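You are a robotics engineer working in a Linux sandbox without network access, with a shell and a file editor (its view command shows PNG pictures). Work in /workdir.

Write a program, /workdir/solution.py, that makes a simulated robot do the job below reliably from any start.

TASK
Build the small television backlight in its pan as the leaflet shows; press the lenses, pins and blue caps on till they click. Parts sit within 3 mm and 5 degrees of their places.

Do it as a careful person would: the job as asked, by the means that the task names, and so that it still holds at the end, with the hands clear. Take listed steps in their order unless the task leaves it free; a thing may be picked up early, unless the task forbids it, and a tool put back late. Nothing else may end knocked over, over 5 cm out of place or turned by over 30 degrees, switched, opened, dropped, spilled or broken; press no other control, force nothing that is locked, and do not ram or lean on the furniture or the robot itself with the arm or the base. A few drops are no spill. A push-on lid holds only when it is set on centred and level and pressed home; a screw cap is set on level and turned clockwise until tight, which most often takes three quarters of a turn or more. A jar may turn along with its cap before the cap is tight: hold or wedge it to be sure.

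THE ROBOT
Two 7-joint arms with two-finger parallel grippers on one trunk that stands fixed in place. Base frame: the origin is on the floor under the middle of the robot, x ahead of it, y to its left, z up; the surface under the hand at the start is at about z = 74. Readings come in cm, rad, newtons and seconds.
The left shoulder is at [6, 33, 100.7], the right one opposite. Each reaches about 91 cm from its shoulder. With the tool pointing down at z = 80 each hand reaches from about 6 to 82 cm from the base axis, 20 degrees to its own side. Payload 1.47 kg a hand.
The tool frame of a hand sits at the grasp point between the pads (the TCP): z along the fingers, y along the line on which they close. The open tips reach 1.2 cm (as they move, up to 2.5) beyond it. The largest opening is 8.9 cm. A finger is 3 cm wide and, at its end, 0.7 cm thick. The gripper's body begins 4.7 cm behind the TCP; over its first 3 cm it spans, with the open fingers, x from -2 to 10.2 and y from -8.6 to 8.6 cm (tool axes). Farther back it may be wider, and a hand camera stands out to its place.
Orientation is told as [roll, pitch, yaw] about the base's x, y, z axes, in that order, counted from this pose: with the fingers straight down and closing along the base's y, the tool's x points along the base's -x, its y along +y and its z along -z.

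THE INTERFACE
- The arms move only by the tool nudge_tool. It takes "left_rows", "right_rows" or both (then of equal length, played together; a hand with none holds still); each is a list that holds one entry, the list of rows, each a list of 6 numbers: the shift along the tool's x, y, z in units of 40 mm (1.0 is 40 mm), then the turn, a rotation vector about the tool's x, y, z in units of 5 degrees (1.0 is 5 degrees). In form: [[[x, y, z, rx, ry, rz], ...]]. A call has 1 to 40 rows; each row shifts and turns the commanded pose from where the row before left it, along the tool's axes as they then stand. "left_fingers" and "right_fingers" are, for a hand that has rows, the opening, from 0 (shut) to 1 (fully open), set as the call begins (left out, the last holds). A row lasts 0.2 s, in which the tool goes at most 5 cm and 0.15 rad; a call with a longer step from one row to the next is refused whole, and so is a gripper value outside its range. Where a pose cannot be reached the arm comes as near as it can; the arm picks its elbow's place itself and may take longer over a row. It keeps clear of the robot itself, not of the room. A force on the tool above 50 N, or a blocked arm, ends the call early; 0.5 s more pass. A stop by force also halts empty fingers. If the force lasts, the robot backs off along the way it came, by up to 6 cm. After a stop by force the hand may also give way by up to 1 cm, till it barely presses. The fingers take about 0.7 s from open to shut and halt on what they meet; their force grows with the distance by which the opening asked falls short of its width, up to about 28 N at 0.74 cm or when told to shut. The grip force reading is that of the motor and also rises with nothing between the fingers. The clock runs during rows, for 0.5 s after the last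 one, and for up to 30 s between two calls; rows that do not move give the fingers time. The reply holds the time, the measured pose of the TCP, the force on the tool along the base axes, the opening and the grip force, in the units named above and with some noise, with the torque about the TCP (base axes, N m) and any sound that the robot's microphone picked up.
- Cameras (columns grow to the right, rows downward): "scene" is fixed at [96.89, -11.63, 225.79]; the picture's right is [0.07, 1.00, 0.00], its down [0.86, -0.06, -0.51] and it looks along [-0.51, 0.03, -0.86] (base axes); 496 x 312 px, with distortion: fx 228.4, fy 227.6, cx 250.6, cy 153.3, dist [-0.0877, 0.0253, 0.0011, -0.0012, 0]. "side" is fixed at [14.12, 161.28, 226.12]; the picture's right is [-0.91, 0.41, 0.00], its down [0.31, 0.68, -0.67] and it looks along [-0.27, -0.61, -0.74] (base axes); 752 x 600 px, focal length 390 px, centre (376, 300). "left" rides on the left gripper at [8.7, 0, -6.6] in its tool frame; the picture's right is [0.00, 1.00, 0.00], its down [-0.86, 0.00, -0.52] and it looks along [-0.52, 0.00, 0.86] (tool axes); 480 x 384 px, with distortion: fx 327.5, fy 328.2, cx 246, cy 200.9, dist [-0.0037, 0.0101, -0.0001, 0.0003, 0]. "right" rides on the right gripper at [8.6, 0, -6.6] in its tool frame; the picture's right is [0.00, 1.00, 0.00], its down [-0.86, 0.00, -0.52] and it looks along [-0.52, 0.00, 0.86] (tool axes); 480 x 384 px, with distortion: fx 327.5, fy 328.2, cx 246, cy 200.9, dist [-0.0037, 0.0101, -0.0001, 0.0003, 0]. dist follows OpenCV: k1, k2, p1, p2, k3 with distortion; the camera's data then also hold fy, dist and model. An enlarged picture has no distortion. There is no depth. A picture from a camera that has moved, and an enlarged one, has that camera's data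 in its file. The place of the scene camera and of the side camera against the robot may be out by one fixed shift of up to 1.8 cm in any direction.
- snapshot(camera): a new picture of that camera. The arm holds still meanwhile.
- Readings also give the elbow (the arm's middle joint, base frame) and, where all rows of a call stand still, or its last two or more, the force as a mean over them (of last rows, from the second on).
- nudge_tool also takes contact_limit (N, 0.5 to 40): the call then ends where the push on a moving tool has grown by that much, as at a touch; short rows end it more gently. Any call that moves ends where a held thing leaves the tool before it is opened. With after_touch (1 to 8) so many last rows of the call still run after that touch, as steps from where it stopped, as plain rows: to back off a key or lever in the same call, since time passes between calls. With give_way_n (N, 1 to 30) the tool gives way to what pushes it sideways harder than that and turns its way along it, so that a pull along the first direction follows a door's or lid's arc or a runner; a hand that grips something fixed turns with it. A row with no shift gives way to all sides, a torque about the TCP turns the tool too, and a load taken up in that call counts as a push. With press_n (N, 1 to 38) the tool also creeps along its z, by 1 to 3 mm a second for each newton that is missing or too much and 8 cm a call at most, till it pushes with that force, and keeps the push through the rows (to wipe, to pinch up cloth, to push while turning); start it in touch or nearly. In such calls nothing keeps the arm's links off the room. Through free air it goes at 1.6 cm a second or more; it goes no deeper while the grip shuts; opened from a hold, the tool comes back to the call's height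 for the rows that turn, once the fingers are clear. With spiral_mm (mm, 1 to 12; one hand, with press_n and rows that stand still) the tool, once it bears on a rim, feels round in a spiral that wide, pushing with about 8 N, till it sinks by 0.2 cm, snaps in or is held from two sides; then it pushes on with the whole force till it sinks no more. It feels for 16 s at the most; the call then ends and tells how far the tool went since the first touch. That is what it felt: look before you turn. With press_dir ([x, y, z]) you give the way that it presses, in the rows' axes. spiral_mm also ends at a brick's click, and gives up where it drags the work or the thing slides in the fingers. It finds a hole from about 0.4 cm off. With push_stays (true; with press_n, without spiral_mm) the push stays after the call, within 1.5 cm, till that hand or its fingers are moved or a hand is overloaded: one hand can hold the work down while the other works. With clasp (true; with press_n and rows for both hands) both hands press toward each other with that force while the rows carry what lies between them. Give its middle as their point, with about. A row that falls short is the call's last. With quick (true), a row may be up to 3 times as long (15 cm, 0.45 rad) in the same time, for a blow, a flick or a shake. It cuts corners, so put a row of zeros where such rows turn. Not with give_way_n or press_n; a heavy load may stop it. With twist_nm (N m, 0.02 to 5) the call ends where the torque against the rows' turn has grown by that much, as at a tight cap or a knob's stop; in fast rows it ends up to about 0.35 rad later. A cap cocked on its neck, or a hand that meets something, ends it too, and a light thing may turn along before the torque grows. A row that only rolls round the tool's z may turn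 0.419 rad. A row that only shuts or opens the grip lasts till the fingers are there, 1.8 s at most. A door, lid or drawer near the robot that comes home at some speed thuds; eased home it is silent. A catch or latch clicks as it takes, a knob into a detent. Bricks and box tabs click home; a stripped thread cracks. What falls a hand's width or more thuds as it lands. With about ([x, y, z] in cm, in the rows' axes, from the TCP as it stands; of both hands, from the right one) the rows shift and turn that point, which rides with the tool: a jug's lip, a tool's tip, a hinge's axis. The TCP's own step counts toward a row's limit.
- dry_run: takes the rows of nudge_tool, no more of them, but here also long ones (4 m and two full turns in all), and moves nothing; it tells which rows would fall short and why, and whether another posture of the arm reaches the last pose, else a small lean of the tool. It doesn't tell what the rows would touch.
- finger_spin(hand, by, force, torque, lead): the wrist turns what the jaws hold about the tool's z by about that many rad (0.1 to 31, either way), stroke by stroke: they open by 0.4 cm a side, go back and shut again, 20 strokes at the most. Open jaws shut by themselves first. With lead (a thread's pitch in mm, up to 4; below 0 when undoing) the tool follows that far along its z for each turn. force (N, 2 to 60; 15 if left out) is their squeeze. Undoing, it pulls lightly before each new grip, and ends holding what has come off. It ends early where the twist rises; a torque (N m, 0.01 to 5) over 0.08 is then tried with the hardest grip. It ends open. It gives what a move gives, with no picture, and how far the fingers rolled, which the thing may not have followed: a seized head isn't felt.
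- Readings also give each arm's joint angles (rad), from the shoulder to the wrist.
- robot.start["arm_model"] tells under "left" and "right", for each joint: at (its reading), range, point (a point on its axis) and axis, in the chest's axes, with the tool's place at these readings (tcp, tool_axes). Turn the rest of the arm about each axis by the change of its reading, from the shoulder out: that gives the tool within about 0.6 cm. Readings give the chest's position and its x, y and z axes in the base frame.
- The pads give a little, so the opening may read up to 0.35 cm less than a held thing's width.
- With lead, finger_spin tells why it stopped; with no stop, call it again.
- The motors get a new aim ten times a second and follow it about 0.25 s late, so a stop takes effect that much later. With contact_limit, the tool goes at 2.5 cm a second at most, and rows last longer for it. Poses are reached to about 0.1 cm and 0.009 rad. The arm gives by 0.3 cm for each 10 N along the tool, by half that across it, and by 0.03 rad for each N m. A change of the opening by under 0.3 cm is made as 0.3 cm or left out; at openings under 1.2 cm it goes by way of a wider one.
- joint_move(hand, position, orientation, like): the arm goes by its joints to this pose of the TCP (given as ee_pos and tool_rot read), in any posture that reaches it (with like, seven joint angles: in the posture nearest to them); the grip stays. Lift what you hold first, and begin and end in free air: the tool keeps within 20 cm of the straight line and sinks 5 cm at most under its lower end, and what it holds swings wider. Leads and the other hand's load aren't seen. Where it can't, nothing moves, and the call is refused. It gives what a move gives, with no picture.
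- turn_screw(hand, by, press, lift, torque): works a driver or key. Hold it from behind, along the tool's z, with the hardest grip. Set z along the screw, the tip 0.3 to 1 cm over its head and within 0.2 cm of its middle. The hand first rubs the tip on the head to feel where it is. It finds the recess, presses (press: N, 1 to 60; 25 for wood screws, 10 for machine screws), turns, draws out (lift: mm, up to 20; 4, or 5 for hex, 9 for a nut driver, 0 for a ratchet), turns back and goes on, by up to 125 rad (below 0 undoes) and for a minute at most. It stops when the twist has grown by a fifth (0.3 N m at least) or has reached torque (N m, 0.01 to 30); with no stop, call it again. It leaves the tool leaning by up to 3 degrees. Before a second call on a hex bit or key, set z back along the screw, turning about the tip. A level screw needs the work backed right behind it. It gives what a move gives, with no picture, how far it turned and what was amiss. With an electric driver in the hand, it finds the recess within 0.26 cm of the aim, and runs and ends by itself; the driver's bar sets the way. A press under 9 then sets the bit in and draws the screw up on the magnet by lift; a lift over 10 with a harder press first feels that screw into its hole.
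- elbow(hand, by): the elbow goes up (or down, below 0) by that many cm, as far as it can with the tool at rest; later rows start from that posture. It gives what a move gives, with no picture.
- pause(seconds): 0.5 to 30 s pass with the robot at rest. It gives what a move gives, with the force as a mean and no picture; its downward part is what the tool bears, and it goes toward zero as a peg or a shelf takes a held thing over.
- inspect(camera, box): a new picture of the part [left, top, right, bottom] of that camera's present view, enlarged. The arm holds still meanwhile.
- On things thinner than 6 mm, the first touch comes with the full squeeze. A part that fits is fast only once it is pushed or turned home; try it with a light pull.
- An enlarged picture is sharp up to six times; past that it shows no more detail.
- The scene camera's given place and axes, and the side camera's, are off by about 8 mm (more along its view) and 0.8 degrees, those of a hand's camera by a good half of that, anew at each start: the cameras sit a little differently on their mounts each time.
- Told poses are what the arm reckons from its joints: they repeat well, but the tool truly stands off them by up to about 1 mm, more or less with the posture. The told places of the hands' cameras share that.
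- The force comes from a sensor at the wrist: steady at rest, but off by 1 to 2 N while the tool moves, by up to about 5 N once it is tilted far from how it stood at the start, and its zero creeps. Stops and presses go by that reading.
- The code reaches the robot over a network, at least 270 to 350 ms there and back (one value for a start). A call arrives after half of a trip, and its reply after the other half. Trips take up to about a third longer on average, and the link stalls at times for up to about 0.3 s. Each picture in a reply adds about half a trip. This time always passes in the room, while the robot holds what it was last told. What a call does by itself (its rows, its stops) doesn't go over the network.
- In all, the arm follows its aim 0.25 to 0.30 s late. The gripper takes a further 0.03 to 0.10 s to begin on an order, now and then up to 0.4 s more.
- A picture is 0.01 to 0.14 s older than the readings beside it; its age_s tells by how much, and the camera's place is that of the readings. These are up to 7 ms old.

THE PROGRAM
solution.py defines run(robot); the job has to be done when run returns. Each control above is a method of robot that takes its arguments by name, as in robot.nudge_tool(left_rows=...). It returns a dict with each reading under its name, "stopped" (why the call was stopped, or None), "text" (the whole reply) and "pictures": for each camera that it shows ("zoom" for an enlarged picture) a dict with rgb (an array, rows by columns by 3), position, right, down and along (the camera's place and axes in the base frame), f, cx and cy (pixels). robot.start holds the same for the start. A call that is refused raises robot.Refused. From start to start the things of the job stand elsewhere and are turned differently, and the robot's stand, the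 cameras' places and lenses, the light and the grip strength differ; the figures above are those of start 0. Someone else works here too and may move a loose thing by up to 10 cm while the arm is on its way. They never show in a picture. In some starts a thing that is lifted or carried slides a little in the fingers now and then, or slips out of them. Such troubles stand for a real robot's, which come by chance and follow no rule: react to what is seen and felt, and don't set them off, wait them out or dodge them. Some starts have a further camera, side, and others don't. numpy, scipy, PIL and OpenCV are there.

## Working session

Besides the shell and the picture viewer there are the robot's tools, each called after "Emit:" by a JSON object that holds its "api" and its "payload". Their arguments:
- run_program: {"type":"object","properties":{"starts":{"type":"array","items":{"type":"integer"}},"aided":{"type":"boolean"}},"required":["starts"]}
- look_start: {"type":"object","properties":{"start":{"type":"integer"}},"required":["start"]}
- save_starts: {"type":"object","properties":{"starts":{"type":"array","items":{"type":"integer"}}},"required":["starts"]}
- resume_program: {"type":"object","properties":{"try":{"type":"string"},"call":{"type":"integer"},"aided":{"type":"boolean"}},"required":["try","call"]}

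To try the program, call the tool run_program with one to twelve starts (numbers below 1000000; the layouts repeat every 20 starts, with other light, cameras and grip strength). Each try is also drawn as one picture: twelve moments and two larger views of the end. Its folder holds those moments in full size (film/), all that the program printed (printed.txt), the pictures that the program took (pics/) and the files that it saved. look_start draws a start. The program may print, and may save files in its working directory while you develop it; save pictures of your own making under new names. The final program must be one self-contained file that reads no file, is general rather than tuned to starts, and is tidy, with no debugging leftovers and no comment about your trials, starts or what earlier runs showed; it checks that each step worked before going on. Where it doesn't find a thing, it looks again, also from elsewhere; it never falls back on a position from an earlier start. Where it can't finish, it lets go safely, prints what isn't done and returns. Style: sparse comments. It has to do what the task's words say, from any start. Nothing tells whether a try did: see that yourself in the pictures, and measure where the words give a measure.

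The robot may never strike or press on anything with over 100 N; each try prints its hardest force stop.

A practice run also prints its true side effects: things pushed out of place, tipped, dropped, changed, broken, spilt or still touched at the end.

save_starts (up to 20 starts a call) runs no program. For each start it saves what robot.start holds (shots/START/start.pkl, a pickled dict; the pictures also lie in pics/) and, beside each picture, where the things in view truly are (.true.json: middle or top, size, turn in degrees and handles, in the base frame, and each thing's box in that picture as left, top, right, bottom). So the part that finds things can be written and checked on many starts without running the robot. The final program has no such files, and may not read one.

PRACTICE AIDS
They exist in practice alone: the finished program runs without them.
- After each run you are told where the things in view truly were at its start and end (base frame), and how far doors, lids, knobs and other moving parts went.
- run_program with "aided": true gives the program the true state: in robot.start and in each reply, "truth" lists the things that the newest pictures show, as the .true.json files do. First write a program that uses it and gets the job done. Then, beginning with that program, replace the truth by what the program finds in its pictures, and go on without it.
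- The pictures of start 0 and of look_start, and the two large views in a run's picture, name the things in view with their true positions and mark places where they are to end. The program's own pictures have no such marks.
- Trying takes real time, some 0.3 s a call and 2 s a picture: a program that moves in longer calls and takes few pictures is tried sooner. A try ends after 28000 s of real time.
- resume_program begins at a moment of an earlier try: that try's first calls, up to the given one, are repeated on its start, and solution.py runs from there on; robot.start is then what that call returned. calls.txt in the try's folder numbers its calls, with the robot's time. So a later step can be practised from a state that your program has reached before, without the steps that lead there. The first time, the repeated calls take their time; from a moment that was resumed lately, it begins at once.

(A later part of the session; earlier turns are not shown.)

```bash
cd /workdir && cat src/44_job*
```

```text
HOVER = 3.5
STEPS = (STRIP, LENS, REFLECTOR, PIN, DIFFUSER, FRAME, CAP)
TIME_LIMIT = 3000.0


class Job(Crew):
    def __init__(self, robot):
        super().__init__(robot)
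        self.pried, self.pulled = [], 0.0

    def free_seats(self, kind):
        taken = [t.seat.p for t in self.bench.all(kind) if t.seat is not None]
        return [seat for seat in SEATS[kind][0] if all(norm(flat(seat.p - p)) > 1 for p in taken)]

    def plan(self, thing, seats, present=None, heights=None):
        """Strips that lie against each other can't be told apart by height: at a second try the fingers feel their way."""
        bench = self.bench
        plan = plan_pick(self.arms, heights or bench.heights(thing), thing, bench.pan.pose, seats, present)
        if not plan and not heights and thing.kind is STRIP and thing.tries:
            return self.plan(thing, seats, present, bench.heights(thing, *bench.loose(STRIP)))
        return plan

    def precedence(self, thing):
        """Lowest for what lies in the pan, is surely there, lies on top or has given the least trouble."""
        away = distance(thing.pose, self.bench.pan.pose.p)
        merit = 0.5 * thing.pose.p[2] + thing.pose.score + 2.5 * (away < 9.5) if thing.kind is STRIP else 0.9 * thing.sure
        return thing.tries - merit + 0.002 * away

    def install(self, kind):
        """Fits all the parts of a kind; returns whether they are in."""
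        bench = self.bench
        for _ in range(8 + 5 * COUNTS[kind]):
            if not self.free_seats(kind) or max(arm.reply["time"] for arm in self.arms) > TIME_LIMIT:
                break
            if not bench.loose(kind) and not self.search(kind):
                break
            thing = min(bench.loose(kind), key=self.precedence)
            if thing.cramped:
                self.attempt(self.make_room, thing)
            self.attempt(self.fit_part, thing)
            self.checkpoint()  # DEV
        return not self.free_seats(kind)

    def attempt(self, step, thing):
        """Does a step with the thing; after a setback the hands are emptied and a lost part is looked for."""
        try:
            if thing in self.bench.things:
                step(thing)
        except self.troubles as setback:
            print(f"{thing.kind.name}: {setback}")
            isinstance(setback, Setback) or print(traceback.format_exc())  # DEV
            thing.tries += 1
            thing.cramped = isinstance(setback, Cramped)
            if isinstance(setback, Lost):
                self.bench.forget(setback.thing)
                if setback.thing.sure:
                    self.search(setback.thing.kind)
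            elif self.busy and self.busy.load:
                self.attempt(self.put_back, self.busy.load)
            elif not thing.measured and thing.tries >= 2 + 2 * thing.sure:
                self.bench.forget(thing)

    def fit_part(self, thing):
        """Takes the thing and fits it, or sets it down where it can be taken better."""
        kind, bench = thing.kind, self.bench
        arm = self.pick(thing, self.free_seats(kind))
        self.feel(arm)
        for again in range(4 * (arm.grasp.use != "turn")):
            choice = plan_seat(arm, bench.heights(thing), bench.pan.pose, kind, arm.hold, arm.width, self.free_seats(kind))
            if not choice:
                break
            target = self.sight(arm, *choice[1:])
            if self.push_home(arm, target):
                return self.leave(arm, choice[1] @ lying(0, 0, 0, choice[2]))
            if again and kind in (LENS, CAP) and arm.at(arm.hold.p)[2] < target.p[2] + 0.45:
                return self.tamp(arm, target, choice[1])
            arm.rise(2.0, 0.5)
            self.feel(arm)
            if kind is FRAME:
                self.find_pan(arm)
        self.set_down(arm)

    def move_aside(self, thing, spared=()):
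        arm = self.pick(thing, [])
        self.feel(arm)
        self.set_down(arm, spared)

    def make_room(self, thing):
        """Gets the thing out of its corner, or else moves away a loose part or the pan if that is in the way."""
        bench, seats = self.bench, self.free_seats(thing.kind)
        thing.cramped = False
        if bench.pinning(thing) and thing.tries < 5:
            return self.move_aside(bench.pinning(thing), [thing])
        if self.plan(thing, seats):
            return
        pry = plan_pry(self.arms, bench.heights(thing), thing, bench.pan.pose, self.pried)
        if pry:
            return self.pry(thing, *pry)
        drag = plan_drag(self.arms, bench.heights(thing), thing, bench, seats)
        frees = lambda drag: drag and drag[0] < 40
        others = [] if frees(drag) else [t for t in self.neighbours(thing) if self.plan(t, [])]
        for helps in (lambda heights: self.plan(thing, seats, heights=heights),
                      lambda heights: frees(plan_drag(self.arms, heights, thing, bench, seats))):
            for other in others[:3]:
                if helps(bench.heights(thing, other)):
                    return self.move_aside(other, [thing])
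        pull = self.pulled < 1.8 and (thing.tries > 2 or not frees(drag)) and plan_pull(self.arms, bench.heights(), thing, bench.pan.pose)
        if pull:
            self.pull_pan(*pull)
        elif drag:
            self.drag(thing, *drag[1:])

    def pull_pan(self, steps, arm, tool, width):
        bench, before = self.bench, self.bench.pan.pose
        self.drag(bench.pan, steps, arm, tool, width)
        bench.move_pan(bench.pan.pose)
        self.find_pan(arm)
        self.pulled += max(0.6, norm(bench.pan.pose.p - before.p))

    def neighbours(self, thing):
        """The loose parts near the thing on which it doesn't rest, the nearest first."""
        bench, under = self.bench, thing.pose(thing.kind.underside)
        apart = lambda other: np.linalg.norm(other.pose(other.kind.underside) - thing.middle, axis=1).min()
        near = [t for kind in (STRIP, LENS, PIN, CAP, FRAME, REFLECTOR) for t in bench.loose(kind) if t is not thing and apart(t) < 8]
        rises = {t: Heights(bench.level, [t]).at(under) for t in near}
        bears = lambda t: np.mean((rises[t] > bench.table) & (np.abs(rises[t] - under[:, 2]) < 0.3)) > 0.02
        return sorted([t for t in near if not bears(t)], key=apart)

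    def drag(self, thing, steps, arm, tool, width):
        print("   drag", thing.kind.name, arm.side, tool.p, attitude(tool.R), steps[-1](thing.middle), round(steps[-1].yaw))  # DEV
        self.travel(arm, tool.shifted(HOVER * UP), width)
        if not arm.lower(HOVER - 0.8, 0.5, 4.0):
            arm.settle(tool.shifted(0.8 * UP), vec(0, 0, 2.5)[None], 0.08)
            arm.lower(*((1.4, 0.09, 2.0) if thing.kind is STRIP else (1.05, 0.06, 1.5)))
        print("      on it", arm.at.p - tool.p, arm.force)  # DEV
        if thing.kind is STRIP:
            arm.press(4.0, 4)
            arm.press(4.0, 1, [step @ arm.goal for step in steps])
        else:
            arm.play([arm.goal.shifted(0.08 * arm.down)])
            arm.move(steps[-1] @ arm.goal, step=0.15, contact_limit=12.0)
        arm.rise(HOVER, 0.7)
        thing.stops.append(thing.middle)
        thing.pose = steps[int(0.93 * len(steps))] @ thing.pose

    def pry(self, thing, arm, tool, width, way, steps):
        """Slides the strip up to the pan's wall, lifts its other end with one pad and lays that end across the bed."""
        print("   pry", arm.side, tool.p, attitude(tool.R), way, round(steps[-1].yaw))  # DEV
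        ahead, above = unit(way), tool.shifted(0.8 * UP)
        self.pried.append(tool)
        self.travel(arm, tool.shifted(HOVER * UP), width)
        arm.lower(HOVER - 0.8, 0.5, 4.0)
        for slide in (True, False)[norm(way) < 0.15:]:
            arm.settle(above, vec(0, 0, 2.3)[None], 0.07)
            arm.lower(1.0, 0.07, 2.0)
            print("      on it", arm.at.p - tool.p, arm.force)  # DEV
            if slide:
                arm.press(4.0, 4)
                arm.press(4.0, 1, arm.path(arm.goal, arm.goal.shifted(way + 0.15 * ahead), 0.15))
                arm.move(arm.goal.shifted(0.6 * UP), above, step=0.4)
        jammed = arm.goal.shifted(0.1 * arm.down + 0.55 * ahead)
        lifted = jammed.shifted(1.5 * UP + 0.3 * ahead)
        arm.move(jammed, lifted, step=0.15)
        self.true_strip()  # DEV
        arm.play([step @ lifted for step in steps])
        self.true_strip()  # DEV
        arm.move(arm.goal.shifted(-0.4 * UP - 0.9 * steps[-1].R @ ahead), step=0.2)
        arm.rise(HOVER)
        self.true_strip()  # DEV
        self.find_pan(arm)
        thing.pose = steps[-1] @ thing.pose.shifted(way)
        raise Lost(thing, "it has been prised up")

    def clear_rim(self):
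        """Moves the caps that the diffuser and the frame would put out of reach."""
        bench = self.bench
        for _ in range(4):
            while bench.missing(CAP) > 0 and self.search(CAP):
                pass
            for cap in bench.loose(CAP):
                later = Heights(bench.ground, [t for t in bench.things if t is not cap and t.kind not in (DIFFUSER, FRAME)] + self.covers())
                beyond = np.abs(bench.pan.pose.inv()(cap.middle)[:2]) - (11.3, 7.3)
                if beyond.max() < 2.5 or not self.plan(cap, [], heights=later):
                    self.attempt(self.make_room if cap.cramped else self.move_aside, cap)

    def covers(self):
        return [Thing(kind, self.bench.pan.pose @ SEATS[kind][0][0]) for kind in (DIFFUSER, FRAME)]

    def examine(self, arm, thing, hover, width):
        """Looks at the thing on the way to the hover pose and from it, or from where nothing hides it."""
        kind, poses, heights = thing.kind, [hover], self.bench.heights()
        if not thing.views and (kind.round or kind is STRIP):
            aside = unit(flat(hover.R[:, 1])) * np.sign(hover.R[:, 1] @ (arm.shoulder - hover.p))
            back = 0.12 * max(attitude(hover.R)[1] - 20, 0) * unit(flat(hover.R[:, 0]))
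            poses.insert(0, hover.shifted(5.5 * aside + 2 * UP - back))
        others = self.bench.heights(thing)
        for pose in open_views(arm, others, thing, poses) if kind.round else poses:
            self.travel(arm, pose.shifted(max(0.0, 0.8 - arm.clearance(heights, pose, width, width)) * UP), width)
            margin = 1.3 if thing.measured or thing.lost_at is None else 2.0
            thing.views = thing.views[-2:] + [arm.picture(thing.pose(kind.hull), margin)]
        found = remeasure(thing, others, 0.1 * (self.bench.failures(kind, thing.middle) == 1))
        if found is None:
            raise Lost(thing, "it isn't where it was seen")
        thing.pose, thing.measured = found, True

    def approach(self, thing, seats):
        """Looks closely at the thing till it is clear how to take it; returns the arm and the grasp."""
        plan, thing.views = self.plan(thing, seats), []
        for _ in range(4):
            if plan:
                arm, tool, width = plan[1], thing.pose @ plan[2].pose, plan[2].wide
            else:
                arm, width = self.nearest(thing.middle), 4.0
                tool = by_corner(thing.middle + 2 * UP, aim(arm.bearing(thing.middle), 42), 42, width)
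            self.examine(arm, thing, tool.shifted(HOVER * UP), width)
            plan = self.plan(thing, seats, (arm, tool))
            if not plan or self.bench.pinning(thing) and thing.tries < 4:
                raise Cramped("there is no room for the fingers")
            step = tool.inv() @ thing.pose @ plan[2].pose
            if plan[1] is arm and norm(step.p) < 3.2 and norm(rotvec_of(step.R)) < 0.45:
                break
        print("   pick", thing.kind.name, plan[1].side, plan[2].use, round(plan[0], 1), (thing.pose @ plan[2].pose).p.round(1), attitude((thing.pose @ plan[2].pose).R).round())  # DEV
        return plan[1:]

    def pick(self, thing, seats):
        """Takes the thing; returns the arm that has it."""
        arm, grasp = self.approach(thing, seats)
        tool, tips = thing.pose @ grasp.pose, vec(0, 0, 2.5)
        thing.missed.append(tool)
        self.travel(arm, tool.shifted(HOVER * UP), grasp.wide)
        short = lambda: arm.at(tips)[2] - tool(tips)[2]
        touched = arm.lower(HOVER - 0.7, 0.5, 4.0)
        if not touched:
            arm.settle(tool.shifted(0.7 * UP), tips[None], 0.12)
            touched = arm.lower(short() + 0.15 * grasp.thin, 0.09, 2.0)
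            if not touched and short() > 0.06:
                touched = arm.lower(short(), 0.06, 2.0)
            if grasp.thin and touched:
                arm.play([arm.goal.shifted(0.25 * arm.down)])
        if short() < grasp.give + 0.25:
            for width in [1.25] * (thing.kind is PIN and grasp.width < 1) + [grasp.width - 0.1] * (touched or thing.kind is PIN) + [0]:
                arm.grip(width)
        print("      short %.2f %s width %.2f" % (short(), touched, arm.width), arm.force)  # DEV
        if thing.kind is STRIP and not arm.asked and 0.08 < arm.width < 0.5:
            thing.pose, grasp.width, grasp.use = stood_up(thing.pose, arm.at), arm.width, "shift"
        if abs(arm.width - grasp.width) > 0.45 + 0.5 * (grasp.use == "shift") * (arm.width > grasp.width) or arm.asked:
            arm.grip(max(grasp.wide, arm.width + 0.4))
            arm.rise(HOVER)
            if thing.pose.score < 0.62 and thing.kind.round and len(thing.missed) > 1:
                thing.measured = False
                raise Lost(thing, "the fingers don't find it")
            raise Setback("the fingers didn't close on it")
        arm.take(thing, grasp)
        if thing.kind is STRIP:
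            self.draw_out(arm)
        arm.rise(2.0, 0.5)
        return arm

    def draw_out(self, arm):
        """Draws the gripped strip out from under whatever lies on it."""
        heights = self.bench.heights(arm.load)
        gap = lambda shift: arm.clearance(heights, arm.at.shifted(shift), arm.width, arm.width)
        for way in ways_out(heights, arm.load)[1]:
            if min(gap(way / 2), gap(way)) > min(gap(0), 0) - 0.1:
                print("      draw out", way)  # DEV
                return arm.move(arm.goal.shifted(0.3 * UP), arm.goal.shifted(way + 0.3 * UP), step=0.4, contact_limit=10.0)

    def feel(self, arm, points=()):
        """Looks at how the load sits in the fingers; returns the view, which also shows the points."""
        arm.check_load()
        kind = arm.load.kind
        view = arm.picture(np.vstack([(arm.at @ arm.hold)(kind.hull), *points]), 0.9)
        arm.hold = measure_hold(view, kind, arm.hold)
        return view

    def sight(self, arm, seat, yaw):
        """Looks at the held part beside its seat; returns the pose in which it is to end."""
        kind, bench = arm.load.kind, self.bench
        for second in (False, True):
            target = bench.pan.pose @ seat @ lying(0, 0, 0, yaw)
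            self.travel(arm, lookout(arm, bench.heights(arm.load), target))
            close = self.feel(arm, [target(kind.hull)])
            view = arm.picture() if kind.round or kind is STRIP else close
            for v in (view, close):
                shroud(v, kind, arm.at @ arm.hold)
            pan = measure_pan([view], bench, 0.0 if kind is FRAME else 1.0)
            print("      pan %.2f" % pan.score, pan.p - bench.pan.pose.p, round(pan.yaw - bench.pan.pose.yaw, 2), round(angle(pan.axis, UP), 2))  # DEV
            near = norm(pan.p - bench.pan.pose.p) < 0.4
            if pan.score > (0.4 if second else 0.6 if near else 0.7):
                bench.move_pan(pan)
                break
            if not second:
                self.find_pan(arm)
        target = measure_seat(close, bench, kind, bench.pan.pose @ seat) @ lying(0, 0, 0, yaw)
        bench.move_pan(lying(*bench.pan.pose.p[:2], bench.table, bench.pan.pose.yaw))
        now = arm.goal.R @ arm.hold.R
        return Pose(target.p, upright(now[:, 2]).T @ now if kind.round else rot_z(target.yaw))

    def find_pan(self, arm):
        bench = self.bench
        built = Kind(PAN.name, landmarks(bench), [PAN.hull], RIM)
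        views = []
        for distance, aside in ((28, 0), (34, 7)):
            self.cross(arm, arm.facing(bench.pan.pose.p + aside * EY, 0, 28, distance, -8))
            views.append(arm.picture())
            if arm.load:
                shroud(views[-1], arm.load.kind, arm.at @ arm.hold)
        others = [t.pose.p for t in bench.things if t.kind in (BOARD, REST, BLOCK)]
        for pose in find_large(views, built, bench.table, others):
            print("      pan found %.2f" % pose.score, pose.p - bench.pan.pose.p, pose.yaw)  # DEV
            if pose.score > 0.62 and norm(pose.p - bench.pan.pose.p) < 12:
                bench.move_pan(lying(*pose.p[:2], bench.table, bench.pan.pose.yaw + wrap(pose.yaw - bench.pan.pose.yaw, 180)))

    def push_home(self, arm, target):
        """Lowers the held part onto its seat; returns whether it got there."""
        kind = arm.load.kind
        entry, drop = SEATS[kind][1:3]
        above = target.shifted((entry + 0.3) * UP) @ arm.hold.inv()
        arm.move(above.shifted((1.9 if kind is STRIP else 1.0) * UP), above, step=1.0)
        arm.settle(above, arm.hold(kind.hull), 0.06 if kind.round else 0.09)
        arm.check_load()
        print("      aim", attitude(above.R).round(), arm.at(arm.hold.p) - above(arm.hold.p), np.degrees(rotvec_of(arm.at.R @ above.R.T)))  # DEV
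        height = lambda: arm.at(arm.hold.p)[2] - target.p[2]
        arm.clicked = False
        if kind.round:
            arm.lower(height() + 0.2, 0.1, 3.0)
            print("      down", round(height(), 2))  # DEV
            for astray in (height() > {LENS: 0.45, PIN: 0.38, CAP: 0.75}[kind], True):
                if not arm.clicked:
                    if astray:
                        arm.circle(0.22)
                        print("      circled", round(height(), 2))  # DEV
                    arm.click()
                    print("      press", arm.clicked, arm.at(arm.hold.p) - target.p)  # DEV
            return arm.clicked
        if kind is not REFLECTOR:
            arm.lower(0.85, 0.04, 5.0, 0.1)
            print("      sway", round(height(), 2), arm.force)  # DEV
        arm.lower(height() + 0.2, 0.12, 4.0)
        print("      down", round(height(), 2), arm.force)  # DEV
        if kind is STRIP and height() > drop + 0.2:
            arm.circle(0.22)
            arm.lower(height() + 0.2, 0.12, 4.0)
            print("      circled", round(height(), 2), arm.force)  # DEV
        return height() < max(drop + 0.2, entry / 2)

    def tamp(self, arm, target, seat):
        """Lets go of a part that is on its seat, and presses it home from above with the shut fingertips."""
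        thing = arm.load
        arm.release(SEATS[thing.kind][3])
        arm.rise(HOVER, 0.7)
        thing.pose = target
        az, tilt, _ = attitude(arm.goal.R)
        tool = by_corner(target.p + rot_z(az) @ vec(-0.15, 0, thing.kind.hull[:, 2].max()), aim(az, max(tilt, 8)), 8, 0.0)
        arm.move(tool.shifted(2.0 * UP), step=1.0, width=0)
        arm.move(tool.shifted(0.9 * UP), step=0.5)
        arm.settle(tool.shifted(0.9 * UP), vec(0, 0, 2.5)[None], 0.1)
        arm.lower(1.2, 0.1, 3.0)
        arm.click()
        print("      tamp", arm.clicked, arm.at.p - tool.p)  # DEV
        arm.rise(HOVER, 0.7)
        if not arm.clicked:
            raise Setback("it doesn't click")
        thing.seat = seat

    def leave(self, arm, seat):
        """Lets the part go; those that don't click are checked from above, together with their like."""
        thing, bench = arm.load, self.bench
        arm.release(SEATS[thing.kind][3])
        arm.rise(HOVER)
        thing.pose = bench.pan.pose @ seat
        if not thing.kind.round:
            self.cross(arm, arm.facing(bench.pan.pose.p, 0, 28, 26, -3))
            view = arm.picture(bench.pan.pose(PAN.hull), 3.5 - 2.5 * (thing.kind is STRIP))
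            for other in [thing] + [t for t in bench.all(thing.kind) if t.seat is not None]:
                self.confirm(view, other, other.seat or seat)
        thing.seat = seat

    def confirm(self, view, thing, seat):
        kind, bench, thing.seat = thing.kind, self.bench, None
        found = fit([view], kind.shape, thing.pose, (0.3, 0.3, 0.1, 1, 1, 1.5), (0.8, 0.4, 0.2, 0.1))
        least = (1.0, 0.6, 0.35)[lit([view], found)] if kind is STRIP else 0.74
        print("      lit", lit([view], found))  # DEV
        rest = copy.deepcopy(view)
        shroud(rest, kind, found)
        pan = measure_pan([rest], bench)
        pan = pan if pan.score > 0.6 and kind in (STRIP, REFLECTOR) else bench.pan.pose
        misses = (pan.inv() @ found)(kind.hull[::2]) - seat(kind.hull[::2])
        print("      seated %.2f pan %.2f" % (found.score, getattr(pan, "score", 0)), misses.round(2).tolist())  # DEV
        if found.score < least:
            raise Lost(thing, "it isn't in its place")
        if np.abs(misses[:, :2]).max() > (0.3 if kind is STRIP else 0.45) or misses[:, 2].max() > 0.65:
            thing.pose = found
            raise Setback("it doesn't sit right")
        if kind in (DIFFUSER, FRAME):
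            bench.move_pan(lying(*found.p[:2], bench.table, found.yaw - seat.yaw))
        thing.seat = seat

    def set_down(self, arm, spared=()):
        bench = self.bench
        tool = plan_rest(self.arms, arm, bench, self.free_seats(arm.load.kind), [*spared, *self.covers()])
        print("   set down", tool.p, attitude(tool.R), angle((tool @ arm.hold).axis, UP))  # DEV
        self.travel(arm, tool.shifted(2.0 * UP))
        arm.load.missed = []
        arm.load.stops.append((tool @ arm.hold).p)
        self.let_go(arm, 2.0)

    def put_back(self, thing):
        arm = self.busy
        back = self.cross(arm, arm.origin.shifted(2.0 * UP), margin=3.0)
        self.let_go(arm, 2.0 if back else arm.at.p[2] - self.bench.table)

    def let_go(self, arm, depth):
        """Lowers the load till it rests, and leaves it there."""
        arm.lower(depth - 0.5, 0.4, 4.0) or arm.lower(1.0, 0.06, 1.5)
        arm.load.pose = fallen(arm.load.kind, arm.at @ arm.hold)
        slant = abs(arm.at.R[2, 1])
        if slant > 0.35:
            arm.rise(0.7 * slant)
        arm.release(1.0 + 0.6 * (slant > 0.35))
        arm.rise(HOVER, 0.7)

    def build(self):
        """Does the steps in their order, as far as they work."""
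        self.survey()
        for kind in STEPS if self.bench.all(PAN) else ():
            if kind is DIFFUSER:
                self.clear_rim()
            if not self.install(kind):
                break

    def finish(self):
        """Empties the hands and takes them clear of the work."""
        if self.busy and self.busy.load:
            self.attempt(self.put_back, self.busy.load)
        self.park()


def run(robot):
    job = Job(robot)
    for stage in (job.build, job.finish):
        try:
            stage()
        except job.troubles as trouble:
            print(f"stopped: {trouble}")
    undone = [f"{len(job.free_seats(kind))} x {kind.name}" for kind in STEPS if job.free_seats(kind)]
    print("Not fitted: " + ", ".join(undone) if undone else "The backlight is built.")
```

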